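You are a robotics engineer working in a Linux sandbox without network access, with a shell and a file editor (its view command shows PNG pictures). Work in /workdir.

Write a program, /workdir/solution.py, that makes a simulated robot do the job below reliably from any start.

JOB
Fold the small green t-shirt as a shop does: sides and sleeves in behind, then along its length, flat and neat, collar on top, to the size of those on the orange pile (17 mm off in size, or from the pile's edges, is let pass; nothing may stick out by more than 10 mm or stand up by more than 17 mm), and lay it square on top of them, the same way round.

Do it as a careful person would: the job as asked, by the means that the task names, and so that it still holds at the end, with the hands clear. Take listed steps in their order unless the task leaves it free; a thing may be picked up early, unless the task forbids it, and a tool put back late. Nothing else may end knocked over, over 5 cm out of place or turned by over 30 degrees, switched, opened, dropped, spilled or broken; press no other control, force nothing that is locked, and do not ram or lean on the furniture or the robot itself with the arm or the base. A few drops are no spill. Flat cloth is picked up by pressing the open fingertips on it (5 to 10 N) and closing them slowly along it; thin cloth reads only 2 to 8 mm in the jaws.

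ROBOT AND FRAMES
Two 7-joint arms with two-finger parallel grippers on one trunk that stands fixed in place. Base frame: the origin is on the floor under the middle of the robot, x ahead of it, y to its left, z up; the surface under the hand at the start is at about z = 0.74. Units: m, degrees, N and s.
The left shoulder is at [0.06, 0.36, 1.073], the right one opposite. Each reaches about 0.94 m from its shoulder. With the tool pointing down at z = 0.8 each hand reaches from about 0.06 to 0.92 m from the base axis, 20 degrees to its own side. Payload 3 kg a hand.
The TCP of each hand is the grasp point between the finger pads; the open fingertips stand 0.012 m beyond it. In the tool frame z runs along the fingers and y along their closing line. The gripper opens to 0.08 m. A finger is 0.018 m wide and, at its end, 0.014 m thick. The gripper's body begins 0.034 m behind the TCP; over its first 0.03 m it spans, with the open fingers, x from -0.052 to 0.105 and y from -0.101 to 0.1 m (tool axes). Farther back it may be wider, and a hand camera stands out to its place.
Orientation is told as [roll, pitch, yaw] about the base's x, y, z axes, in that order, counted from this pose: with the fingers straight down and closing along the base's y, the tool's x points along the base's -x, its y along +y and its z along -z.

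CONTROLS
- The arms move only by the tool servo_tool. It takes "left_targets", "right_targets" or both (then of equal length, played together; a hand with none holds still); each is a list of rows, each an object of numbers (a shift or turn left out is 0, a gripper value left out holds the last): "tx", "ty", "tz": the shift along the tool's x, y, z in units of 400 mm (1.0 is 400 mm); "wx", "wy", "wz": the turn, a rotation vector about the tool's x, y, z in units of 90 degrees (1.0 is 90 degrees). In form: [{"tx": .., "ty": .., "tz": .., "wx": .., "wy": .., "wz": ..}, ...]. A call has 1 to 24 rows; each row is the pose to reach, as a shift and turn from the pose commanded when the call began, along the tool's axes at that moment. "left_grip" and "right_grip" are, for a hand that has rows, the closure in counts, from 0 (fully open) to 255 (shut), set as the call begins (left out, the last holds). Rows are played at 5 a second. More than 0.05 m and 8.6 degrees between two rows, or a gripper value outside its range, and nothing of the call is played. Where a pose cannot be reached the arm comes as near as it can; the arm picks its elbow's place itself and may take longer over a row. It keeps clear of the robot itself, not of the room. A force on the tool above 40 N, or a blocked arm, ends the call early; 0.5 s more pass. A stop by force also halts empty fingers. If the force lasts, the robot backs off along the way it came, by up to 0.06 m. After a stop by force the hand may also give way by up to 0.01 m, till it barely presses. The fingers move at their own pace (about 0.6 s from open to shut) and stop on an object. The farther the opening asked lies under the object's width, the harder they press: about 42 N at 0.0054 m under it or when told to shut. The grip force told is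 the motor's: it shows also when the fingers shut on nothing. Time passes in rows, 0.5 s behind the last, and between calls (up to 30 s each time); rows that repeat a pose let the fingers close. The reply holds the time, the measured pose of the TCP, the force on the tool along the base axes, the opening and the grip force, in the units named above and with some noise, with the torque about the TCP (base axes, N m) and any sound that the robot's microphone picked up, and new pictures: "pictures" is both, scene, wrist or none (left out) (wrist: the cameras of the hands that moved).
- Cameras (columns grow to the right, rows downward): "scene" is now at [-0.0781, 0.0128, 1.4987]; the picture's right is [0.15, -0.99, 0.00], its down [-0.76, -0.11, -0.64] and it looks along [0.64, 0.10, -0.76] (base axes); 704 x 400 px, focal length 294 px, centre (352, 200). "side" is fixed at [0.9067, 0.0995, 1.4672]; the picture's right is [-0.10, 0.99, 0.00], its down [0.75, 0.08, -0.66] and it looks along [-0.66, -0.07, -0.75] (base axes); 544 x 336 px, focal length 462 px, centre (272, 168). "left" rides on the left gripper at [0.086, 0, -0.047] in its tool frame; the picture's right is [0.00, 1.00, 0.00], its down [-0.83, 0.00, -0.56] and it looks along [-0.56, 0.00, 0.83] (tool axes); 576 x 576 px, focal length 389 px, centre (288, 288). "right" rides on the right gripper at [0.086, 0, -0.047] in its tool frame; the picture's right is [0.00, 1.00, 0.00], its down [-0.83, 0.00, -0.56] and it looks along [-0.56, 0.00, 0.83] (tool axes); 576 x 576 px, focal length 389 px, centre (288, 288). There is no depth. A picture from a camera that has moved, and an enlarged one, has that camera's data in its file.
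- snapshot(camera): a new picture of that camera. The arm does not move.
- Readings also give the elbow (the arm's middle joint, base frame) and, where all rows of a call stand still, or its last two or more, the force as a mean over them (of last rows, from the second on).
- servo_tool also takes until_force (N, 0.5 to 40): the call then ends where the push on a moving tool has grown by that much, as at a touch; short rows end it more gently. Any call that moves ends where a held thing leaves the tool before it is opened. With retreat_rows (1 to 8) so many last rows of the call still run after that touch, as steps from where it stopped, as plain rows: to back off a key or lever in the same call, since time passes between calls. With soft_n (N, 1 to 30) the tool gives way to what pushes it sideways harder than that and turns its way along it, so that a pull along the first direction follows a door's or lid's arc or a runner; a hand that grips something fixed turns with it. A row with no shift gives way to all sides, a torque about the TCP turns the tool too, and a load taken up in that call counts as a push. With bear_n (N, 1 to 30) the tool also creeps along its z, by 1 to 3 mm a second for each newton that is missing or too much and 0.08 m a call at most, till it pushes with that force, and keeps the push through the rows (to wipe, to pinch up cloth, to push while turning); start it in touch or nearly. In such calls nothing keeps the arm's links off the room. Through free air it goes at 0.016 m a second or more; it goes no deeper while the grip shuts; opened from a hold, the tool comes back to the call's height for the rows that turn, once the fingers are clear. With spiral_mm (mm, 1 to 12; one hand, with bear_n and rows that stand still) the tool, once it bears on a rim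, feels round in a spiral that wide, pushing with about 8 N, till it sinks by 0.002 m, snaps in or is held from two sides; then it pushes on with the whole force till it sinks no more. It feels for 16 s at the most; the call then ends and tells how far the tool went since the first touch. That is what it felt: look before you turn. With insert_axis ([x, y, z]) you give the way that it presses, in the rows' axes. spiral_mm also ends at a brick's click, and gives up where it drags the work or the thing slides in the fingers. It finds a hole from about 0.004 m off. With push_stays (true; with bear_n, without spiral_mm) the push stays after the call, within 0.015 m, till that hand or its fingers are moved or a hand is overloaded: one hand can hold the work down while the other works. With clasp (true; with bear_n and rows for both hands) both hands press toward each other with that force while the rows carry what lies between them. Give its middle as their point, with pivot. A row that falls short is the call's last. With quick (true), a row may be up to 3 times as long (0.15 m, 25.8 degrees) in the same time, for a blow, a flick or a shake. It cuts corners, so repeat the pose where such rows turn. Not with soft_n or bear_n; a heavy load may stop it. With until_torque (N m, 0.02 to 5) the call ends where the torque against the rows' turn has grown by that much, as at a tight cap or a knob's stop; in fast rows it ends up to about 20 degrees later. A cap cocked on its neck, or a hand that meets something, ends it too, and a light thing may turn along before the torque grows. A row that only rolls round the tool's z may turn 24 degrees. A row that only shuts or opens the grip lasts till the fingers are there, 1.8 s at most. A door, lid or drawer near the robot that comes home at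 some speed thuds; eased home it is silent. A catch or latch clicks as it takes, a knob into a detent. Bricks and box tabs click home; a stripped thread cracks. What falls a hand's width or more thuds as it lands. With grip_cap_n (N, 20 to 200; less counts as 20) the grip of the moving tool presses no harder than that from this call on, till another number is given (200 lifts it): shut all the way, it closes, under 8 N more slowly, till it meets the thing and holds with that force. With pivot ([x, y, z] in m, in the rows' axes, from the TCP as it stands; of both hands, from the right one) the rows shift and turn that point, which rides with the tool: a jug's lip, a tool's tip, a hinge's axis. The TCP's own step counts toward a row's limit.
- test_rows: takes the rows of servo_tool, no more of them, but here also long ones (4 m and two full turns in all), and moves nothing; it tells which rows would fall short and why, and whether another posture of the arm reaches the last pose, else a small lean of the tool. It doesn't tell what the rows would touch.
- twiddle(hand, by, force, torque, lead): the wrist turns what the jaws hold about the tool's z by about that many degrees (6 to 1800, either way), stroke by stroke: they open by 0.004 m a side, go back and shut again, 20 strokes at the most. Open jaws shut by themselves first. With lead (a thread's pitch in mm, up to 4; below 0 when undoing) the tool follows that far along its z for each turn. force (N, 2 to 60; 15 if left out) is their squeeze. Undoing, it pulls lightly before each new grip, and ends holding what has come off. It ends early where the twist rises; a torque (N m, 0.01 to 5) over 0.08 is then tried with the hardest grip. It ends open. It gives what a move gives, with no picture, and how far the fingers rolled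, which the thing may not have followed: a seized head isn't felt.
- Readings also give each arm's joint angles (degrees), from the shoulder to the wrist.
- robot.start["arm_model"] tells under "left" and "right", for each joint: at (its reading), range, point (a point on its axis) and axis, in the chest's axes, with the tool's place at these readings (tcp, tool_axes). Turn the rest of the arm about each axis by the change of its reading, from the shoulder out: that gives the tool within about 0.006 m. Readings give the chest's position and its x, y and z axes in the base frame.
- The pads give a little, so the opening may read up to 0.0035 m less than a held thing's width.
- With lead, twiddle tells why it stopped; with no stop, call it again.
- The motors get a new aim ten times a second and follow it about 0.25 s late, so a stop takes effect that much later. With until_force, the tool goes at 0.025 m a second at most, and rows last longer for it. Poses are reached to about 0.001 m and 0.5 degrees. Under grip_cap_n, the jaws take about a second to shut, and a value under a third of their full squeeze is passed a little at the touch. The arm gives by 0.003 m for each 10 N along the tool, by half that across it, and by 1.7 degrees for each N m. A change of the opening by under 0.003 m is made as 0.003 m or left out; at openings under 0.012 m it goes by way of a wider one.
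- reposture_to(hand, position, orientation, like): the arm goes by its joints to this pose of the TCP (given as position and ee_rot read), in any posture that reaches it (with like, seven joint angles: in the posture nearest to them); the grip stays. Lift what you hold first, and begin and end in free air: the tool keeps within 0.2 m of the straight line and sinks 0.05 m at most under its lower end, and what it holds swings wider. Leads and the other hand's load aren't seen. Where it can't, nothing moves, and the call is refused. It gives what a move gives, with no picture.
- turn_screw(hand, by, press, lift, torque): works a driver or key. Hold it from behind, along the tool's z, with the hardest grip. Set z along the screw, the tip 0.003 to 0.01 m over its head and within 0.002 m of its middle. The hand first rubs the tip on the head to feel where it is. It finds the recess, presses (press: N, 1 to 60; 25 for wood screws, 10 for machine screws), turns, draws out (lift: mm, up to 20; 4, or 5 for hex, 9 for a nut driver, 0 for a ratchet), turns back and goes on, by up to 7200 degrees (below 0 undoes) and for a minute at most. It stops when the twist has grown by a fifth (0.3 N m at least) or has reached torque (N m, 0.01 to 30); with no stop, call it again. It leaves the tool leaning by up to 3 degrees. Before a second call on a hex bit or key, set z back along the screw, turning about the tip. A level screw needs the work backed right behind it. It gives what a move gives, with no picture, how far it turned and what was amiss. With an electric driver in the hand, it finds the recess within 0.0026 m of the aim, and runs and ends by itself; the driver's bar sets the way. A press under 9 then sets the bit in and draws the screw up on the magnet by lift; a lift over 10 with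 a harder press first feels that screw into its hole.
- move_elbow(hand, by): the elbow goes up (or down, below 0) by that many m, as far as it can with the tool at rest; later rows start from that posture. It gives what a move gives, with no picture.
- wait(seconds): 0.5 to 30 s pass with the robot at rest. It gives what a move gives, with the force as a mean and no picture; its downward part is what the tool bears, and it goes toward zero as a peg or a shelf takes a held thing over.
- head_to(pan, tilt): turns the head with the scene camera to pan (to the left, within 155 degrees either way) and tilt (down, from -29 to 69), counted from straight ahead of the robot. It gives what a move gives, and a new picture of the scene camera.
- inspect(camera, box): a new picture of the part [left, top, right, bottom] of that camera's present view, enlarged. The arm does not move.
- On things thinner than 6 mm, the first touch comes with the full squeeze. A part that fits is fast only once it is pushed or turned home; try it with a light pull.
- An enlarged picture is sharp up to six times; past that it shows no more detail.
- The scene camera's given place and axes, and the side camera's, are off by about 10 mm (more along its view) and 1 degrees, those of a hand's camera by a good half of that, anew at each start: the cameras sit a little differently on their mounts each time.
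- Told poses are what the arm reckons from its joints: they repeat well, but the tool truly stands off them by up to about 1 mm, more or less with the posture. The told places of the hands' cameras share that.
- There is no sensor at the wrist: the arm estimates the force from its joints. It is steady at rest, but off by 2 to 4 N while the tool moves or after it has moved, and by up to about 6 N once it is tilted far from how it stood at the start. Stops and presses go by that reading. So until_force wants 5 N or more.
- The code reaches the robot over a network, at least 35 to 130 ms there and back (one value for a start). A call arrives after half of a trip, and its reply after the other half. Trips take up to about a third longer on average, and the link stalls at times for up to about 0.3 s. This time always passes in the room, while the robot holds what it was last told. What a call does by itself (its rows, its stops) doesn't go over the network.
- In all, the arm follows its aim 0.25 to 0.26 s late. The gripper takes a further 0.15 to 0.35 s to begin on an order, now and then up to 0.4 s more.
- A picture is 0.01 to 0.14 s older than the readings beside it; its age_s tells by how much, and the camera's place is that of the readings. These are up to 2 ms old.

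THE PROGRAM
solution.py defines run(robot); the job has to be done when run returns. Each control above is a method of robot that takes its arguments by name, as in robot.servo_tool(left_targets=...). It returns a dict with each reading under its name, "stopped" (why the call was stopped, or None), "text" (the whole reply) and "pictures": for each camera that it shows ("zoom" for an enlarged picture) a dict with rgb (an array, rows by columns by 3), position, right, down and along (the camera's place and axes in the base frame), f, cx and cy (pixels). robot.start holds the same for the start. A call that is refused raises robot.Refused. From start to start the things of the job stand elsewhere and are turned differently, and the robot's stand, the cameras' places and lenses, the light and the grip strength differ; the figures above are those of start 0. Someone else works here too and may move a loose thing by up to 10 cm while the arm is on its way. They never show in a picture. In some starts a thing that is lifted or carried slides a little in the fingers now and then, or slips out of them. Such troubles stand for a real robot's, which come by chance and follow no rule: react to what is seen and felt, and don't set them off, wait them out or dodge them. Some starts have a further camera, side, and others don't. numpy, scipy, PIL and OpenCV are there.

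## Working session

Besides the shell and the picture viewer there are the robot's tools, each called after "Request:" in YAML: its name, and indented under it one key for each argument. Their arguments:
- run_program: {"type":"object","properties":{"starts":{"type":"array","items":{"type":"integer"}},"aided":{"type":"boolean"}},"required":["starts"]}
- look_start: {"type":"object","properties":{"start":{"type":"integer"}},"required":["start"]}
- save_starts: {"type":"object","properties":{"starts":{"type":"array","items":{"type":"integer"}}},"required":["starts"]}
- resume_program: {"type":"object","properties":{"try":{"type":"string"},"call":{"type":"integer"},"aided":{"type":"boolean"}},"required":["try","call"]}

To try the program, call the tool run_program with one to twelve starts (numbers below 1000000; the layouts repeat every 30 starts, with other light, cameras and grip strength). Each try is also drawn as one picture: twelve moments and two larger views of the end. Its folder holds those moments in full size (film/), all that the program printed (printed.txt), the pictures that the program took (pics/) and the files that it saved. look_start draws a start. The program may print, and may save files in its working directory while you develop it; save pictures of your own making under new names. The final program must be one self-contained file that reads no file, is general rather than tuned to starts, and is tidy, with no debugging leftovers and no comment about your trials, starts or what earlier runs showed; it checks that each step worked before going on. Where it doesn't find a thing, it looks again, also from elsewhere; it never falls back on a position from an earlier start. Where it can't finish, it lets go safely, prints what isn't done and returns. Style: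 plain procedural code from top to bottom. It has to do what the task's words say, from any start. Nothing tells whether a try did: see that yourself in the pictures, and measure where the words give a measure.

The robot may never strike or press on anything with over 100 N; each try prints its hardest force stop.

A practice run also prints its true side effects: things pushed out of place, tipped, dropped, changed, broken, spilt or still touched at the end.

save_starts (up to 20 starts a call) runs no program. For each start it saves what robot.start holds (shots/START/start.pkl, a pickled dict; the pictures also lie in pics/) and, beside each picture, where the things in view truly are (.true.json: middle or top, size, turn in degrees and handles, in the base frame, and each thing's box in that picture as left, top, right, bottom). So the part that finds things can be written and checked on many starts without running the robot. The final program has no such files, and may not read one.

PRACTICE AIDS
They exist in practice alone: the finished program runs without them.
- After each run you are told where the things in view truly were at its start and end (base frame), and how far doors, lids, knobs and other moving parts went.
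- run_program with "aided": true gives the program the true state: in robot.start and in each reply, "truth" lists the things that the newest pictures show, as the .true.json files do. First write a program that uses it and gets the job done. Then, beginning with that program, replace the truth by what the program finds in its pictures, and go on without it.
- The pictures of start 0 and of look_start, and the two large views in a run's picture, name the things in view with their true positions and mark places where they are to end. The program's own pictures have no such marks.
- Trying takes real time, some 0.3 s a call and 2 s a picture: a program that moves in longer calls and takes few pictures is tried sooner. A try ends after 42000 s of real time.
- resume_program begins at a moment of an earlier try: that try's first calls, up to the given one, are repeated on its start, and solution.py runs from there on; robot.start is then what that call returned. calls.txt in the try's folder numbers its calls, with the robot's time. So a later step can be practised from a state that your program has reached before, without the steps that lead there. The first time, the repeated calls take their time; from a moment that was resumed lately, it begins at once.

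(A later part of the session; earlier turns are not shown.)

```bash
cd /workdir && cat src/p3*.py src/p4*.py src/p5*.py
```

```text
# ---------------------------------------------------------------- seeing

def camera_frame(picture, mount):
    """The camera's place and axes, corrected for how it sits on its mount."""
    axes = np.array([picture["right"], picture["down"], picture["along"]]).T
    return picture["position"] + axes @ mount[:3], axes @ Rotation.from_rotvec(mount[3:]).as_matrix()


def to_pixels(picture, places, z):
    origin, axes = camera_frame(picture, picture["mount"])
    seen = (places - origin[:2]) @ axes[:2] + (z - origin[2]) * axes[2]
    return seen[..., :2] / np.maximum(seen[..., 2:], 1e-3) * picture["f"] + [picture["cx"] - 0.5, picture["cy"] - 0.5]


def to_places(picture, pixels, z, mount):
    origin, axes = camera_frame(picture, mount)
    rays = np.c_[(pixels - [picture["cx"] - 0.5, picture["cy"] - 0.5]) / picture["f"], np.ones(len(pixels))] @ axes.T
    return origin[:2] + rays[:, :2] * (z - origin[2]) / rays[:, 2:]


def in_clear_view(pixels):
    """Which pixels lie in a hand camera's picture and not behind its open fingers."""
    across, down = np.abs(pixels[..., 0] - 288), pixels[..., 1]
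    return (across < 284) & (down > 3) & (down < 572) & ((down < 375) | (across < 135))


def photograph(hand):
    return dict(world["robot"].snapshot(camera=hand)["pictures"][hand], mount=world["mount"][hand])


def viewpoint(hand, place, height):
    """The pose that holds a hand's camera over a place, looking straight down."""
    pose = make_pose(place, TABLE + height, -180 * SIDE[hand], (CAMERA_LEAN, 0))
    pose[:3] -= tool_axes(pose) @ CAMERA + [0.07 * height, 0, 0]
    while not reaches(hand, pose) and np.linalg.norm(pose[:2] - SHOULDER[hand][:2]) > 0.5:
        pose[:2] -= 0.01 * unit(pose[:2] - SHOULDER[hand][:2])
    return leaned(hand, pose)


def look_down(hand, place, height=0.52):
    travel({hand: viewpoint(hand, place, height)})
    if elbow_swing(OTHER[hand]) > 20:
        park([OTHER[hand]])
    return photograph(hand)


def blur(image, width):
    return cv2.GaussianBlur(image, (0, 0), width)


def colour_map(picture, z):
    """Masks of the table as seen from above, for things at height z: seen, green, yellow and orange."""
    places = MAP_ORIGIN + np.moveaxis(np.indices(MAP_SHAPE), 0, -1) * CELL
    pixels = to_pixels(picture, places, z).astype(np.float32)
    image = cv2.remap(blur(picture["rgb"], 0.7), pixels, None, cv2.INTER_LINEAR).astype(np.float32)
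    depth = places[..., 0] - table_edge(places[..., 1])
    seen = in_clear_view(pixels) & (depth > -0.03) & (depth < 0.68)
    table = image[seen & (depth > 0.02) & (np.abs(places[..., 1]) < 0.5)][::17]
    brightness = table.min(axis=1)
    white = np.median(table[brightness >= np.percentile(brightness, 70)], axis=0)
    red, green, blue = np.moveaxis(image / white + 0.03, -1, 0)
    return {"seen": seen,
            "green": seen & (green > 1.07 * red) & (green > 1.2 * blue),
            "yellow": seen & (green > 2.0 * blue) & (green > 0.74 * red) & (red > 0.93 * green) & (red > 0.45),
            "orange": seen & (red > 1.35 * green) & (red > 2.0 * blue) & (red > 0.55) & (depth > 0.01) & (places[..., 1] < 0.3)}


def even_points(outline, spacing=0.003):
    """A closed outline as evenly spaced points that run anticlockwise, with their outward normals."""
    if cv2.contourArea(outline.astype(np.float32), oriented=True) < 0:
        outline = outline[::-1]
    ring = as_complex(np.vstack([outline, outline[:1]]))
    run = np.r_[0, np.cumsum(np.abs(np.diff(ring)))]
    points = np.interp(np.arange(0, run[-1], spacing), run, ring)
    chords = np.roll(points, -2) - np.roll(points, 2)
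    return as_points(points), as_points(-1j * chords / np.maximum(np.abs(chords), 1e-9))


def biggest_patch(mask, seen):
    """The outline, area and middle of a mask's biggest patch, or None."""
    mask = cv2.morphologyEx(mask.astype(np.uint8), cv2.MORPH_OPEN, np.ones((3, 3), np.uint8))
    mask = cv2.morphologyEx(mask, cv2.MORPH_CLOSE, np.ones((5, 5), np.uint8))
    contour = max(cv2.findContours(mask, cv2.RETR_EXTERNAL, cv2.CHAIN_APPROX_NONE)[0], key=cv2.contourArea, default=None)
    if contour is None or cv2.contourArea(contour) * CELL ** 2 < 0.004:
        return None
    filled = cv2.drawContours(np.zeros_like(mask), [contour], 0, 1, -1)
    outline = MAP_ORIGIN + gaussian_filter1d(contour[:, 0, ::-1].astype(float), 2, axis=0, mode="wrap") * CELL
    points, normals = even_points(outline)
    return {"points": points, "normals": normals, "mask": filled > 0, "area": filled.sum() * CELL ** 2,
            "middle": MAP_ORIGIN + np.argwhere(filled).mean(axis=0) * CELL,
            "whole": not (cv2.dilate(filled, np.ones((7, 7), np.uint8)) > seen).any()}


def shirt_in(picture, z):
    colours = colour_map(picture, z)
    shirt = biggest_patch(colours["green"] | colours["yellow"], colours["seen"])
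    if shirt:
        shirt["picture"], shirt["z"] = picture, z
        around = cv2.dilate(shirt["mask"].astype(np.uint8), np.ones((81, 81), np.uint8)) > 0
        shirt["orange_beside"] = (colours["orange"] & around).sum() * CELL ** 2
        shirt["front_up"] = (colours["yellow"] & shirt["mask"]).sum() * CELL ** 2 > 0.0002
    return shirt


def table_edge(y):
    return world["edge"][0] + world["edge"][1] * y


def edge_profiles(picture, offsets):
    """The steepness of the brightness on lines across the table's near edge, and the pixels on those lines."""
    ys = np.arange(-0.42, 0.42, 0.01)[:, None]
    pixels = to_pixels(picture, np.stack(np.broadcast_arrays(table_edge(ys) + offsets, ys), axis=-1), TABLE)
    grey = map_coordinates(picture["rgb"].min(axis=2).astype(float), [pixels[..., 1], pixels[..., 0]], order=1, mode="nearest")
    return gaussian_filter1d(grey, 4, axis=1, order=1) * in_clear_view(pixels), pixels


def edge_ends(picture):
    """Two pixels far apart on the table's near edge, or None if it does not show well."""
    steepness, pixels = edge_profiles(picture, np.arange(-0.04, 0.04, 0.0005))
    clear = steepness.max(axis=1) > max(1.5, 0.45 * steepness.max())
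    found = pixels[np.arange(len(pixels)), steepness.argmax(axis=1)][clear]
    if len(found) < 12:
        return None
    line = cv2.fitLine(found.astype(np.float32), cv2.DIST_L1, 0, 0.01, 0.01).ravel()
    found = found[np.abs((found - line[2:]) @ left_of(line[:2])) < 1.2]
    if len(found) < 12:
        return None
    line = cv2.fitLine(found.astype(np.float32), cv2.DIST_L2, 0, 0.01, 0.01).ravel()
    return line[2:] + np.outer((found[[0, -1]] - line[2:]) @ line[:2], line[:2])


def view_edge(hand, x, z, yaw, lean):
    y = 0.36 - np.sqrt(max(0.46 ** 2 - (x - 0.06) ** 2, 0.15 ** 2))
    yaw *= SIDE[hand]
    travel({hand: leaned(hand, make_pose((x, y * SIDE[hand]), z, yaw, -lean * toward(yaw)))})
    return photograph(hand)


def find_table_edge():
    offsets = np.arange(0.17, 0.7, 0.001)
    for hand, x in ((hand, x) for hand in HANDS for x in (0.55, 0.45, 0.65)):
        world["edge"] = (0.0, 0.0)
        picture = view_edge(hand, x, 1.15, 0, 30)
        world["edge"] = (offsets[np.clip(edge_profiles(picture, offsets)[0], -4, 4).sum(axis=0).argmax()], 0.0)
        if edge_ends(picture) is not None:
            return
    raise Setback("the table's edge is not to be seen")


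def calibrate(hand):
    """Works out from several views of the table's near edge where that runs and how a hand's camera sits on its mount."""
    pictures = [view_edge(hand, world["edge"][0] + ahead, z, yaw, lean) for ahead, z, yaw, lean in (
        (0.2, 1.15, 0, 30), (0.08, 0.95, 0, 34), (0.10, 1.1, -50, 20), (0.22, 1.1, -90, 20), (0.05, 1.1, -130, 20),
        (0.08, 0.93, -180, 10), (0.28, 1.1, -180, 15))]
    views = [(picture, ends) for picture in pictures if (ends := edge_ends(picture)) is not None]
    if not views:
        raise Setback("the table's edge is not to be seen")

    def misfits(guess):
        places = np.vstack([to_places(picture, ends, TABLE, guess[:6]) for picture, ends in views])
        return np.r_[(places[:, 0] - guess[6] - guess[7] * places[:, 1]) / 0.0006, guess[:3] / 0.006, guess[3:6] / 0.012]

    best = least_squares(misfits, np.r_[np.zeros(6), world["edge"]], loss="soft_l1", f_scale=2.0, x_scale=0.01).x
    world["mount"][hand], world["edge"] = best[:6], best[6:]
    trace("survey", hand, len(views), best, np.abs(misfits(best)[:-6]).max())


def search(what, recognise, guess, height):
    """Looks for a thing from above, where it is expected and then elsewhere, until it is seen whole and from close to plumb."""
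    for place in [guess] + [(x, y) for x in (0.55, 0.8) for y in (-0.3, 0.3)]:
        for _ in range(3):
            found = recognise(look_down("left" if place[1] > 0 else "right", place, height))
            if not found:
                break
            if found["whole"] and np.linalg.norm(found["middle"] - place) < 0.1:
                return found
            place = found["middle"]
        if found:
            return found
    raise Setback(f"the {what} is not to be seen")


def find_shirt(guess, z=TABLE + 0.005, height=0.52):
    return search("green shirt", lambda picture: shirt_in(picture, z), guess, height)


# ---------------------------------------------------------------- reading the shirt's outline

def shirt_model():
    return even_points(np.vstack([HALF_OUTLINE, HALF_OUTLINE[-2:0:-1] * [-1, 1]]))


def matches(shirt, model, normals, turn, shift, within):
    """For model points placed by a turn and a shift: the nearest outline points and which of them fit."""
    distance, nearest = cKDTree(shirt["points"]).query(as_points(turn * model + shift))
    aligned = np.real(as_complex(shirt["normals"])[nearest] * np.conj(turn * normals)) > 0.8
    return nearest, aligned * np.exp(-0.5 * (distance / within) ** 4)


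def fit_outline(shirt, weight):
    """Lays the flat shirt's outline on the seen one so that the weighted parts fit best.

    Gives the collar's place, the u and v axes, how well each model point fits and the weighted mean of that.
    """
    model, normals = (as_complex(part) for part in shirt_model())
    seen = as_complex(shirt["points"])
    used = np.flatnonzero(weight)
    at_model, at_seen = (grid.ravel() for grid in np.meshgrid(used[::4], np.arange(0, len(seen), 2)))
    around = np.array([[-20], [-10], [0], [10], [20]])
    ours, theirs = model[(at_model + around) % len(model)], seen[(at_seen + around) % len(seen)]
    turn = ((theirs - theirs.mean(0)) * np.conj(ours - ours.mean(0))).sum(0)
    turn /= np.maximum(np.abs(turn), 1e-12)
    shift = theirs.mean(0) - turn * ours.mean(0)
    alike = np.argsort(np.abs(turn * ours + shift - theirs).max(0))[:4000]
    turn, shift, few = turn[alike, None], shift[alike, None], used[::4]
    scores = matches(shirt, model[few], normals[few], turn, shift, 0.012)[1] @ weight[few]
    fits = []
    for best in np.argsort(-scores)[:25]:
        t, s = turn[best, 0], shift[best, 0]
        for within in (0.015, 0.012, 0.01, 0.01, 0.008, 0.008):
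            nearest, fit = matches(shirt, model, normals, t, s, within)
            share = fit * weight / max(fit @ weight, 1e-9)
            t = np.exp(1j * np.angle(share @ ((seen[nearest] - share @ seen[nearest]) * np.conj(model - share @ model))))
            s = share @ seen[nearest] - t * (share @ model)
        fit = matches(shirt, model, normals, t, s, 0.009)[1]
        fits.append({"collar": as_points(s), "u": as_points(t), "v": as_points(1j * t), "fit": fit,
                     "score": fit @ weight / weight.sum()})
    return max(fits, key=lambda found: found["score"])


def read_outline(shirt):
    """Fits the whole shirt, its hem end and its collar end to the seen outline."""
    u, v = np.abs(shirt_model()[0]).T
    body = 1.0 * ((u < 0.135) | (v > 0.2))
    hem = (v > LENGTH - 0.08) * np.where(u > 0.11, 1.0, 0.5)
    top = (v < 0.2) * np.where(u < 0.075, 2.5, np.where(u < 0.135, 1.0, 0.3))
    return fit_outline(shirt, body), fit_outline(shirt, hem), fit_outline(shirt, top)


def on_shirt(frame, u, v):
    return frame["collar"] + u * frame["u"] + v * frame["v"]


def edge_from(patch, place, way, lane=0.008, reach=0.05):
    """How far it is from a place to the outline, going one way along a narrow lane."""
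    ahead, aside = (patch["points"] - place) @ way, (patch["points"] - place) @ left_of(way)
    met = (np.abs(aside) < lane) & (np.abs(ahead) < reach) & (patch["normals"] @ way > 0)
    if not met.any():
        raise Setback("an edge of the shirt is not where it was expected")
    return np.median(ahead[met])


# ---------------------------------------------------------------- taking hold of cloth and putting it down

def pinch_pose(hand, place, way, yaw_wanted, scoop=0.0, lean_wanted=0, floor=TABLE):
    """The pose that pinches at a place, closing as nearly along a way as the arm's reach allows, and what that costs."""
    best, least = None, np.inf
    for twist in sorted(range(-90, 91, 15), key=abs):
        for yaw in heading(way) + twist + np.array([-450, -270, -90, 90, 270]):
            for lean in sorted(range(-40, 41, 4), key=abs):
                cost = abs(twist) + abs(lean - lean_wanted) + 0.1 * abs(yaw - yaw_wanted)
                if cost < least and -195 < yaw * SIDE[hand] < 45:
                    pose = make_pose(place, floor + 0.016, yaw, lean * toward(yaw) - scoop * toward(heading(way) + twist))
                    if reaches(hand, pose) and reaches(hand, shifted(pose, up=0.06)) and headroom(pose) > 0.005:
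                        best, least = pose, cost
    return best, least


def pinch(poses, opening, least_width, floor=TABLE):
    """Presses the open fingertips on the cloth and shuts them; each hand has to get least_width of it."""
    if any(pose is None for pose in poses.values()):
        raise Setback("the cloth lies out of reach")
    onto_table = max(0, *(table_edge(pose[1]) + 0.008 + opening / 2 * abs(toward(pose[3])[1]) - pose[0] for pose in poses.values()))
    at_height = lambda z: {hand: shifted(pose, (onto_table, 0), z - pose[2]) for hand, pose in poses.items()}
    try:
        if any(holds(hand) for hand in HANDS if hand not in poses):
            move(at_height(floor + 0.14), step=0.08, turn=18, opening=opening, quick=True)
            move(at_height(floor + 0.07))
        else:
            travel(at_height(floor + 0.07), opening)
        move(at_height(TABLE + 0.02), step=0.01, until_force=10)
        stay(poses, hold=2, bear_n=7)
        stay(poses, opening=0, bear_n=7)
        if not all(holds(hand) for hand in poses):
            stay(poses, hold=3, bear_n=7)
    except Setback as setback:
        raise Missed(setback)
    widths = [world["reading"][hand + "_grip_width"] for hand in poses]
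    trace("pinch", widths)
    if min(widths) < least_width:
        stay(poses, opening=opening)
        move({hand: shifted(pose_of(hand), up=0.07) for hand in poses})
        raise Missed("the fingers caught too little cloth")


def holds(hand):
    return 0.001 < world["reading"][hand + "_grip_width"] < 0.015


def carry(paths, step=0.045, **options):
    move({hand: [leaned(hand, pose) for pose in path] for hand, path in paths.items()}, step=step, **options)
    if not all(holds(hand) for hand in paths):
        raise Setback("the cloth slipped out of the fingers")


def shed(hands):
    """Tips the open hands to both sides over the work place, so that cloth hooked on a finger pad slides off."""
    park([hand for hand in HANDS if hand not in hands])
    over = {hand: make_pose(work_line() + [0.1, 0.08 * len(hands) * SIDE[hand]], TABLE + 0.2, 0) for hand in hands}
    move({hand: [leaned(hand, shifted(pose_of(hand), up=0.1)), leaned(hand, over[hand])] for hand in hands})
    for lean in (-70, 0, 70, 0):
        with suppress(FellShort):
            move({hand: [leaned(hand, over[hand] + [0, 0, up, 0, 0, lean]) for up in (0, 0.07, 0)] for hand in hands},
                 step=0.08, turn=18, opening=0.08, quick=True)


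def let_go(hands, wipe, opening=0.02):
    """Opens the fingers a little, wipes them off the cloth, which leaves the pinched spot flat, and feels that they are empty."""
    stay(hands, opening=opening)
    for part in (1.0, 0.5, 0.0):
        wiped = {hand: leaned(hand, shifted(pose_of(hand), part * np.array(wipe))) if part else pose_of(hand) for hand in hands}
        if all(headroom(pose) > 0.004 for pose in wiped.values()):
            break
    try:
        move({hand: [pose, leaned(hand, shifted(pose, up=0.085))] for hand, pose in wiped.items()}, step=0.03)
    except FellShort:
        return park()
    stay(hands, opening=0)
    if hooked := [hand for hand in hands if holds(hand)]:
        shed(hooked)
        raise Setback("the cloth caught on a finger")


def splay(span):
    """How far hands that work this close together lean their wrists apart."""
    return np.clip(200 * (0.2 - span), 0, 16)


def pinch_pair(spots, opening, least_width, scoop=0.0):
    """Pinches two spots, each a place and a closing way, with the hands side by side."""
    spots = sorted(spots, key=lambda spot: -spot[0][1])
    line = spots[0][0] - spots[1][0]
    pinch({hand: pinch_pose(hand, *spot, heading(line) - 90 - 90 * SIDE[hand], scoop, splay(np.linalg.norm(line)))[0]
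           for hand, spot in zip(HANDS, spots)}, opening, least_width)
    return pair_grasp()


def pair_grasp():
    """How the two hands hold the cloth: their middle, span, the way they face and their yaws counted from that."""
    left, right = pose_of("left"), pose_of("right")
    facing = heading(left - right) - 90
    return {"middle": (left + right)[:2] / 2, "span": np.linalg.norm((left - right)[:2]), "facing": facing,
            "left": left[3] - facing, "right": right[3] - facing}


def carry_pair(grasp, waypoints, **options):
    """Carries with both hands through waypoints, each the hands' middle, their height and the way they face."""
    paths = {hand: [] for hand in HANDS}
    for middle, z, facing in waypoints:
        for hand in HANDS:
            outward = SIDE[hand] * toward(facing + 90)
            paths[hand].append(make_pose(middle + grasp["span"] / 2 * outward, z, facing + grasp[hand], -splay(grasp["span"]) * outward))
    carry(paths, **options)


def pull_taut(grasp, waypoint, most):
    """Moves the hands apart till the cloth between them pulls, and gives the grasp as it then is."""
    carry_pair(dict(grasp, span=grasp["span"] + most), [waypoint], step=0.005, until_force=5)
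    taut = pair_grasp()
    trace("span", grasp["span"], taut["span"])
    return dict(grasp, middle=taut["middle"], facing=taut["facing"], span=grasp["span"] + 0.9 * (taut["span"] - grasp["span"]) - 0.003)


def laying_path(end, way, length, drag, floor, facing, last=0.019):
    """Waypoints that bring hanging cloth down along a way so that it lies straight, with the hands at end."""
    return [(end - back * way, floor + up, facing) for back, up in (
        (length + drag, length + 0.04), (length + drag - 0.01, length - 0.02), (0.095, last + 0.04), (0.035, last + 0.006), (0, last))]


def put_down_and_clear():
    """Lowers whatever is still held onto the table, lets it go and parks the hands."""
    holding = [hand for hand in HANDS if holds(hand)]
    try:
        if holding and max(pose_of(hand)[2] for hand in holding) > TABLE + 0.06:
            park([hand for hand in HANDS if hand not in holding])
            shift = work_middle() - np.mean([pose_of(hand)[:2] for hand in holding], axis=0)
            move({hand: [leaned(hand, make_pose(pose_of(hand)[:2] + shift, z, pose_of(hand)[3]))
                         for z in (max(pose_of(hand)[2], TABLE + 0.15), TABLE + 0.07)] for hand in holding})
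        if holding:
            let_go(holding, (0, 0), 0.04)
    except Setback as setback:
        print(f"While putting the shirt down: {setback}.")
    for clearing in (lambda: stay(HANDS, opening=0.04), park):
        try:
            clearing()
        except Setback as setback:
            print(f"While clearing the hands: {setback}.")
```

```bash
cd /workdir && cat src/p6*.py src/p7*.py
```

```text
# ---------------------------------------------------------------- spreading the shirt out

def farthest(y, reach):
    """How far ahead the right hand gets at y, within that reach of its shoulder."""
    return SHOULDER["right"][0] + np.sqrt(max(reach ** 2 - (y - SHOULDER["right"][1]) ** 2, 0.1))


def work_line():
    """Where the spread shirt's hem is to lie: near the robot, with room for a finger before it and the sleeves clear of the pile."""
    y = np.clip(pile_corners(world["pile"])[:, 1].max() + SLEEVE_ROOM, 0.05, 0.19)
    return np.array([max(0.42, table_edge(y) + np.interp(table_edge(y), (0.45, 0.5), (0.045, 0.025))), y])


def work_middle():
    return work_line() + [0.17, 0]


def lift_to(grasp, waypoint):
    place, z, _ = waypoint
    carry_pair(grasp, [(grasp["middle"], max(TABLE + 0.1, pose_of("left")[2]), grasp["facing"]),
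                       ((grasp["middle"] + place) / 2, z + 0.03, 0), (place, z + 0.01, 0), waypoint], hold=2)


def lay_toward_robot(grasp, length, drag, far_x, wipe, swing=False):
    """Lays what hangs from both hands out towards the robot, from no farther than far_x; a swing lands its end farther out."""
    end, way = work_line() + [0.03, 0], np.array([-1.0, 0])
    path = laying_path(end, way, min(length, far_x - end[0]), drag, TABLE, 0)
    far = path[0][0]
    if swing:
        carry_pair(grasp, [(far + 0.3 * way, TABLE + length + 0.04, 0)], hold=2)
        carry_pair(grasp, [(far, TABLE + length + 0.03, 0), (far, TABLE + length - 0.1, 0)], step=0.14, turn=24, quick=True)
        carry_pair(grasp, path[2:])
    else:
        lift_to(grasp, (far, TABLE + length + 0.03, 0))
        carry_pair(grasp, [(far, TABLE + length - 0.01, 0)] + path[1:])
    let_go(HANDS, wipe * way)


def shake_out(shirt, choice):
    """Hangs the shirt from one tip, takes its lowest end with the other hand and lays it down stretched between them."""
    spokes = shirt["points"] - shirt["middle"]
    length = np.linalg.norm(spokes, axis=1)
    tips = np.flatnonzero(length == np.max([np.roll(length, k) for k in range(-20, 21)], axis=0))
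    tips = sorted(tips, key=lambda tip: 0.3 * spokes[tip, 1] - length[tip])
    poses = [pinch_pose("right", shirt["points"][tip] - 0.014 * unit(spokes[tip]), unit(spokes[tip]), 0)[0] for tip in tips
             if shirt["points"][tip, 0] > table_edge(shirt["points"][tip, 1]) + 0.02]
    poses = [pose for pose in poses if pose is not None]
    if not poses:
        return take_to_middle(shirt)
    hold_by_tip_and_tail(poses[choice % len(poses)])


def take_to_middle(shirt):
    """Lifts the shirt by its nearest spot that lies well on the table or on the pile, and puts it down at the work place."""
    depth = cv2.distanceTransform(shirt["mask"].astype(np.uint8), cv2.DIST_L2, 5) * CELL
    spots = MAP_ORIGIN + np.argwhere(depth > min(0.03, 0.8 * depth.max())) * CELL
    outside = outside_pile(spots)
    awkward = ((outside > -0.04) & (outside < 0.05)) | (spots[:, 0] < table_edge(spots[:, 1]) + 0.03)
    best = (np.linalg.norm(spots - work_line(), axis=1) + awkward).argmin()
    floor = TABLE + PILE_HEIGHT * (outside[best] < 0)
    poses = {hand: pinch_pose(hand, spots[best], toward(90), 0, floor=floor)[0] for hand in HANDS}
    hand = "right" if poses["left"] is None or spots[best, 1] < -0.2 else "left"
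    pinch({hand: poses[hand]}, 0.04, 0.001, floor)
    yaw = pose_of(hand)[3]
    carry({hand: [shifted(pose_of(hand), up=0.33)] + [make_pose(work_middle(), TABLE + up, yaw) for up in (0.4, 0.07)]})
    let_go([hand], (0, 0), 0.05)


def hold_by_tip_and_tail(tip):
    pinch({"right": tip}, 0.04, 0.001)
    x, y = work_line() + [0.12, 0]
    y = min(y + 0.12, np.sqrt(0.8 ** 2 - (x - 0.06) ** 2) - 0.36)
    carry({"right": [shifted(pose_of("right"), up=0.1)] + [make_pose((x, y + aside), TABLE + up, 0) for aside, up in (
        (-0.15, 0.3), (0, 0.53), (-0.03, 0.40), (-0.37, 0.21))]})
    move({"left": viewpoint("left", (x, y - 0.06), 0.36)}, step=0.08, turn=18, quick=True)
    tail = shirt_in(photograph("left"), TABLE + 0.008)
    if not tail:
        raise Setback("the hanging end of the shirt is not to be seen")
    end = tail["points"][tail["points"][:, 1].argmax()]
    if np.linalg.norm(end - pose_of("right")[:2]) < 0.24:
        raise Setback("the shirt still hangs in a bundle")
    way = unit(end - tail["points"][np.linalg.norm(tail["points"] - end, axis=1) < 0.05].mean(axis=0))
    trace("tail", end, way)
    pinch({"left": pinch_pose("left", end - 0.012 * way, way, 0)[0]}, 0.04, 0.001)
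    grasp = dict(pair_grasp(), span=0.36)
    grasp["right"] = 0.0
    carry_pair(grasp, [(work_middle(), TABLE + 0.36, 0)])
    grasp = pull_taut(grasp, (work_middle(), TABLE + 0.36, 0), 0.18)
    lay_toward_robot(grasp, 0.31, 0.05, farthest(work_line()[1] - 0.15, 0.765) + 0.07, 0.02)


def hold_by_shoulders(shirt, frame):
    """Hangs the shirt from above its side seams and trails its hem over the table, which lays the hem flat."""
    spots = []
    for side in (1, -1):
        way = unit(0.5 * side * frame["u"] - frame["v"])
        place = on_shirt(frame, 0.148 * side, 0.066)
        spots.append((place + (edge_from(shirt, place, way) - 0.014) * way, way))
    grasp = pinch_pair(spots, 0.04, 0.0019)
    grasp["span"] += 0.008
    y = work_line()[1]
    end = np.array([max(0.335 + y / 3, table_edge(y) - 0.06), y])
    path = [(end + [back, 0], TABLE + up, 0) for back, up in ((0.46, 0.385), (0.37, 0.335), (0.07, 0.06), (0, 0.025))]
    back = table_edge(y) + 0.06 - end[0]
    if back > 0:
        path += [(end + [back / 2, 0], TABLE + 0.03 + back / 3, 0), (end + [back, 0], TABLE + 0.035, 0)]
    lift_to(grasp, path[0])
    carry_pair(grasp, path[1:])
    let_go(HANDS, (-0.015, 0))


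def hem_corner(shirt, frame, side, half_width=HALF_WIDTH):
    """The seen corner of the hem on one side."""
    inside = on_shirt(frame, side * (half_width - 0.022), LENGTH - 0.022)
    return inside + sum(way * edge_from(shirt, inside, way) for way in (side * frame["u"], frame["v"]))


def hold_by_hem(shirt, frame):
    """Hangs the shirt from the corners of its hem and lays it out with the hem towards the robot."""
    spots = [(hem_corner(shirt, frame, side) - 0.015 * side * frame["u"] - 0.014 * frame["v"], frame["v"]) for side in (1, -1)]
    grasp = pinch_pair(spots, 0.04, 0.0017, scoop=3)
    above = (work_middle(), TABLE + 0.43, 0)
    lift_to(grasp, above)
    far_x = farthest(work_line()[1] - 0.15, 0.912) - 0.045
    lay_toward_robot(pull_taut(grasp, above, 0.03), 0.40, 0.045, far_x, 0.04, swing=far_x < work_line()[0] + 0.385)


def side_paths(places, trails, outward):
    """For each hand its pinch on a side of the shirt and its way after it.

    The hand at the hem leans back to pass under the other arm; turned half round, it can lean farther.
    """
    plans = []
    for hands, far_yaw, (near_yaw, near_lean) in product((HANDS, HANDS[::-1]), (0, 180), ((0, 20), (180, 40))):
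        paths, cost = {}, far_yaw / 20 + near_yaw / 8
        for hand, place, trail, yaw, lean in zip(hands, places, trails, (far_yaw, near_yaw), (0, near_lean)):
            pose, strain = pinch_pose(hand, place, outward, -yaw * SIDE[hand], lean_wanted=lean)
            if pose is not None:
                paths[hand] = [pose] + [leaned(hand, make_pose(*step, pose[3], pose[4:])) for step in trail]
                cost += strain + 0.7 * np.linalg.norm((paths[hand][-1] - pose)[4:])
        if len(paths) == 2 and min(headroom(pose) for path in paths.values() for pose in path) > 0.004:
            gap = min(gap_between(dict(zip(paths, poses))) for poses in zip(*paths.values()))
            plans.append((cost + 1000 * max(0, -gap), paths))
    plans = [paths for _, paths in sorted(plans, key=lambda plan: plan[0])]
    if not plans:
        raise Setback("a side of the shirt lies out of reach")
    approach = lambda hand, pose: [leaned(hand, shifted(pose, (0, 0.12 * SIDE[hand]), 0.13)), shifted(pose, up=0.06)]
    return next((paths for paths in plans if all_in_reach({hand: approach(hand, path[0]) + path for hand, path in paths.items()})), plans[0])


def carry_side(places, trails, outward):
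    """Pinches a side of the shirt at two places, takes them along their trails and lets go."""
    paths = side_paths(places, trails, outward)
    pinch({hand: path[0] for hand, path in paths.items()}, 0.04, 0.0015)
    with suppress(FellShort):                               # the next look tells whether it went far enough
        carry({hand: path[1:] for hand, path in paths.items()}, step=0.035)
    let_go(HANDS, -0.035 * outward)


def turn_over(shirt, frame):
    """Lifts the flat shirt by its right side and lays it down towards the left, as one turns a page."""
    left = frame["u"]
    places = [on_shirt(frame, -0.14, np.clip(frame["collar"][0] - 0.73, 0.11, 0.2)), hem_corner(shirt, frame, -1) + 0.016 * (left - frame["v"])]
    trails = [[(place, TABLE + 0.1), (place, TABLE + 0.42)]
              + [step[:2] for step in laying_path(place + 0.31 * left, left, 0.31, 0.02, TABLE, 0, last=0.026)] for place in places]
    carry_side(places, trails, -left)


def sleeve_reach(shirt, frame, side):
    return np.max(side * (shirt["points"] - frame["collar"]) @ frame["u"])


def sleeve_stroke(hand, frame):
    """The first and last pose of a stroke along the sleeve on the hand's side, so high that only raised cloth is met."""
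    way, cuff = SIDE[hand] * frame["u"] + frame["v"] / 3, on_shirt(frame, 0.255 * SIDE[hand], 0.157)
    for length in (0.14, 0.12, 0.1):
        first = pinch_pose(hand, cuff - length * way, left_of(way), -90 * SIDE[hand])[0]
        if first is not None:
            stroke = np.array([first, leaned(hand, make_pose(cuff, first[2], first[3]))])
            stroke[:, 2] = TOUCH + 0.007 + 0.0001 * np.linalg.norm(stroke[:, 4:], axis=1)
            if min(headroom(pose) for pose in np.linspace(*stroke, 10)) > 0.003:
                return stroke
    return None


def brush_sleeve(frame, side):
    """Holds the shirt down with one hand and strokes a sleeve outward with the other."""
    hand, other = HANDS[::side]
    holder = pinch_pose(other, on_shirt(frame, -0.09 * side, 0.17), frame["v"], 90 * side)[0]
    stroke = sleeve_stroke(hand, frame)
    if holder is None or stroke is None:
        raise Missed("a sleeve lies out of reach")
    travel({hand: shifted(stroke[0], up=0.06), other: shifted(holder, up=0.06)}, 0.03)
    move({other: shifted(holder, up=0.004)}, step=0.01, until_force=10)
    stay([other], hold=2, bear_n=7, push_stays=True)
    move({hand: stroke}, step=0.015)
    move({name: shifted(pose_of(name), up=0.06) for name in HANDS}, step=0.03)


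def spread_out():
    """Works the shirt open till it lies flat and face down with its hem towards the robot."""
    last, shakes, turns, hem_holds, misses, brushed_at = None, 0, 0, 0, 0, {}
    for _ in range(24):
        shirt = find_shirt(work_middle() + [0.04, 0])
        body, hem, top = read_outline(shirt)
        body["u"] = body["u"] * np.sign(body["u"][1])
        straight = body["v"][0] < -0.95 and np.linalg.norm(on_shirt(body, 0, LENGTH) - work_line()) < 0.06
        face_up = straight and shirt["front_up"] and body["score"] > 0.75
        face_down = straight and not shirt["front_up"] and body["score"] > 0.9 - 0.02 * hem_holds
        hem_shows = hem["score"] > (0.72 if last == "shoulders" and hem["v"][0] > 0.9 else 0.8)
        sleeves = {side: sleeve_reach(shirt, body, side) for side in (1, -1)}
        # A cuff that is tucked under does not yield to brushing; it ends up inside the fold.
        brushed_at = {side: reach for side, reach in brushed_at.items() if sleeves[side] < 0.228}
        to_brush = [side for side in sleeves if brushed_at.get(side, 0) + 0.025 < sleeves[side] < 0.228]
        trace("look", last, body["score"], hem["score"], top["score"], shirt["front_up"], shirt["area"], list(sleeves.values()))
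        try:
            if face_up and turns < 2:
                last, turns, hem_holds, brushed_at = "side", turns + 1, 0, {}
                turn_over(shirt, body)
            elif face_down and to_brush and last != "side":
                last, brushed_at[to_brush[0]] = "brush", sleeves[to_brush[0]]
                brush_sleeve(body, to_brush[0])
            elif face_down and min(sleeves.values()) > 0.175:
                return
            elif hem_shows and not face_up and hem_holds < 4 and (last != "hem" or body["score"] > 0.7):
                last, hem_holds = "hem", hem_holds + 1
                hold_by_hem(shirt, hem)
            elif top["score"] > 0.75 and not face_up and last != "shoulders":
                last, hem_holds, brushed_at = "shoulders", 0, {}
                hold_by_shoulders(shirt, top)
            else:
                last, shakes, turns, hem_holds, brushed_at = "ends", shakes + 1, 0, 0, {}
                shake_out(shirt, (shakes - 1) // 2)
        except Setback as setback:
            print(f"Spreading the shirt: {setback}.")
            if isinstance(setback, Missed):
                misses += 1
                last = None if misses % 3 else last
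            put_down_and_clear()
    raise Setback("the shirt would not lie flat")


# ---------------------------------------------------------------- folding

def insist(amount, fault, kind=0):
    """Gives up this attempt if a fault, of a kind as in FAULTS, is greater than is allowed now."""
    if amount > world["allowed"][kind]:
        raise Setback(f"the shirt {fault} by {1000 * amount:.0f} mm")


def arc(start, end, end_z, height):
    """Places and heights on the arc that turns cloth over from start to end."""
    return [(start + (end - start) * (1 - np.cos(angle)) / 2, TOUCH + 0.005 + (end_z - TOUCH - 0.005) * angle / np.pi + height * np.sin(angle))
            for angle in np.linspace(0, np.pi, 9)[1:]]


def read_face_down(folded_side=0):
    """The spread shirt's outline and its axes, with u towards the robot's left."""
    shirt = find_shirt(work_line() + [0.21, 0])
    u, v = shirt_model()[0].T
    frame = fit_outline(shirt, 1.0 * ((np.abs(u) < 0.135) | (v > 0.2)) * (u * folded_side < 0.07))
    if frame["score"] < 0.6 or frame["v"][0] > -0.85:
        raise Setback("the shirt no longer lies straight")
    return shirt, dict(frame, u=frame["u"] * np.sign(frame["u"][1]))


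def sleeve_tip(shirt, frame, side):
    """The place (u, v) to pinch a sleeve."""
    outward = side * frame["u"]
    across, along = (shirt["points"] - frame["collar"]) @ outward, (shirt["points"] - frame["collar"]) @ frame["v"]
    sleeve = (along > 0.095) & (along < 0.15) & (across > 0.12)
    if not sleeve.any():
        raise Setback("a sleeve is not where it was expected")
    v = np.clip(along[sleeve][across[sleeve].argmax()] + 0.012, 0.108, 0.135)
    return 0.2 + edge_from(shirt, on_shirt(frame, 0.2 * side, v), outward, reach=0.08) - 0.014, v


def landing_place(frame, side, pinched, u, v):
    """Where a pinch is taken to: (u, v), or nearer the hem if neither hand can take it there."""
    for lower in np.arange(0, 0.06, 0.005):
        end = on_shirt(frame, side * (u + 0.15 * lower), v + lower)
        if any(np.linalg.norm(end - shoulder[:2]) < 0.845 and np.linalg.norm(pinched - shoulder[:2]) < 0.86 for shoulder in SHOULDER.values()):
            break
    return end


def fold_side(side, other_done):
    """Takes the sleeve's end and the hem's corner of one side (+1 is the left) and folds that side onto the back."""
    shirt, frame = read_face_down(-side * other_done)
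    outward, width = side * frame["u"], world["pile"]["size"][1] - WIDTH_GAIN
    corner = hem_corner(shirt, frame, side) - frame["collar"]
    takes = [(*sleeve_tip(shirt, frame, side), width, SLEEVE_ALLOWANCE[other_done], TOUCH + 0.016 + 0.004 * other_done),
             (corner @ outward - 0.014, corner @ frame["v"] - 0.018, width - TAPER, HEM_ALLOWANCE, TOUCH + 0.011)]
    places, trails = [], []
    for u, v, wanted, allowance, z in takes:
        line = wanted / 2
        if other_done:
            line = min(line + 0.009, wanted - edge_from(shirt, on_shirt(frame, 0, min(v, LENGTH - 0.04)), -outward, reach=0.15))
        places.append(on_shirt(frame, side * u, v))
        end = landing_place(frame, side, places[-1], 2 * line - u + allowance, v)
        trails.append(arc(places[-1], end, z, 0.42 * np.linalg.norm(end - places[-1])))
        trace("fold", side, u, v, line)
    carry_side(places, trails, outward)


def side_line(patch, start, way, outward, distances):
    """A straight line through the outline beside a run of places: a point on it and its way."""
    places = [start + distance * way for distance in distances]
    edge = np.array([place + outward * edge_from(patch, place, outward, reach=0.16) for place in places])
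    line = cv2.fitLine(edge.astype(np.float32), cv2.DIST_L2, 0, 0.01, 0.01).ravel().astype(float)
    return line[2:], line[:2] * np.sign(line[:2] @ way)


def read_strip():
    """Measures the shirt with both sides folded in: its outline, its axes and its width at the hem."""
    strip = find_shirt(work_line() + [0.21, 0], TABLE + 0.008)
    down = np.linalg.eigh(np.cov(np.argwhere(strip["mask"]).T))[1][:, 1]
    down *= -np.sign(down[0])
    aside = -left_of(down)
    along = (strip["points"] - strip["middle"]) @ down
    collar = strip["middle"] + along.min() * down
    edges = np.array([[edge_from(strip, collar + v * down, side * aside, reach=0.16) for side in (1, -1)] for v in (0.07, 0.13, 0.22, 0.3, 0.39)])
    widths = edges.sum(axis=1)
    trace("strip", widths, np.ptp(along), down)
    insist(abs(widths[:3].max() + WIDTH_GAIN - world["pile"]["size"][1]) - 0.003, "is off the pile's width with its sides folded in")
    return strip, {"collar": collar, "u": aside, "v": down}, widths[-1]


def fold_length():
    """Takes the hem's two corners and lays them on the shoulders."""
    strip, frame, hem_width = read_strip()
    corners = [hem_corner(strip, frame, side, hem_width / 2) for side in (1, -1)]
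    middle = np.mean(corners, axis=0)
    spots = [(corner + unit(middle - corner) * min(0.014, np.linalg.norm(middle - corner) - 0.056) - 0.016 * frame["v"], frame["v"])
             for corner in corners]
    grasp = pinch_pair(spots, 0.052, 0.002, scoop=8)
    hem = (grasp["middle"] - frame["collar"]) @ frame["v"]
    pull = max(0.012, frame["collar"][0] - farthest(frame["collar"][1] - 0.07, 0.85)) * frame["v"]
    end = on_shirt(frame, 0, 2 * world["pile"]["size"][0] - hem + LENGTH_ALLOWANCE) + pull
    facing = heading(-frame["v"])
    path = [(grasp["middle"] + pull, TOUCH + 0.02, facing)] + [(*step, facing) for step in arc(grasp["middle"] + pull, end, TOUCH + 0.026, 0.14)[1:]]
    carry_pair(grasp, path, step=0.04)
    let_go(HANDS, -0.035 * frame["v"])
    return frame["collar"] + pull + 0.11 * frame["v"], -frame["v"]


def read_packet(guess, way, floor=TABLE):
    """Measures the folded shirt whose collar points about that way: middle, way, size and the two corners of its fold."""
    patch = find_shirt(guess, floor + 0.012, 0.44)
    box = cv2.boxPoints(cv2.minAreaRect((patch["points"] * 1000).astype(np.float32))) / 1000
    way = max((unit(box[k] - box[k - 1]) for k in range(4)), key=lambda side: side @ way)
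    aside = left_of(way)
    fold, fold_way = side_line(patch, patch["middle"], aside, -way, np.arange(-0.06, 0.061, 0.015))
    sides = [side_line(patch, fold, way, side * aside, np.arange(0.025, 0.11, 0.015)) for side in (1, -1)]
    corners = [fold + fold_way * ((place - fold) @ left_of(run)) / (fold_way @ left_of(run)) for place, run in sides]
    size = np.ptp(patch["points"] @ np.array([way, aside]).T, axis=0)
    trace("packet", box.mean(axis=0), heading(way), size, corners)
    return dict(patch, middle=box.mean(axis=0), way=way, size=size, corners=corners)


def turn_packet(packet):
    """Presses the open fingers on the packet and slides it round till its collar points the other way from the pile's."""
    turn = wrap(180 * (world["pile"]["way"][0] > 0) - heading(packet["way"]), -90)
    y = max(work_line()[1], np.clip(world["pile"]["middle"][0] - 0.64, 0.11, 0.15))
    goal = np.array([max(0.5, table_edge(y) + 0.125), y])
    if abs(turn) < 20:
        return packet
    start = make_pose(packet["middle"] - 0.01 * packet["way"], TABLE + 0.08, heading(packet["way"]))
    travel({"left": start})
    move({"left": shifted(start, up=-0.055)}, step=0.01, until_force=8)
    stay(["left"], hold=3, bear_n=6)
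    move({"left": make_pose(goal, pose_of("left")[2], start[3] + 1.04 * turn)}, turn=7, bear_n=6)
    move({"left": shifted(pose_of("left"), up=0.08)}, step=0.03)
    return read_packet(goal, toward(heading(packet["way"]) + turn))
```

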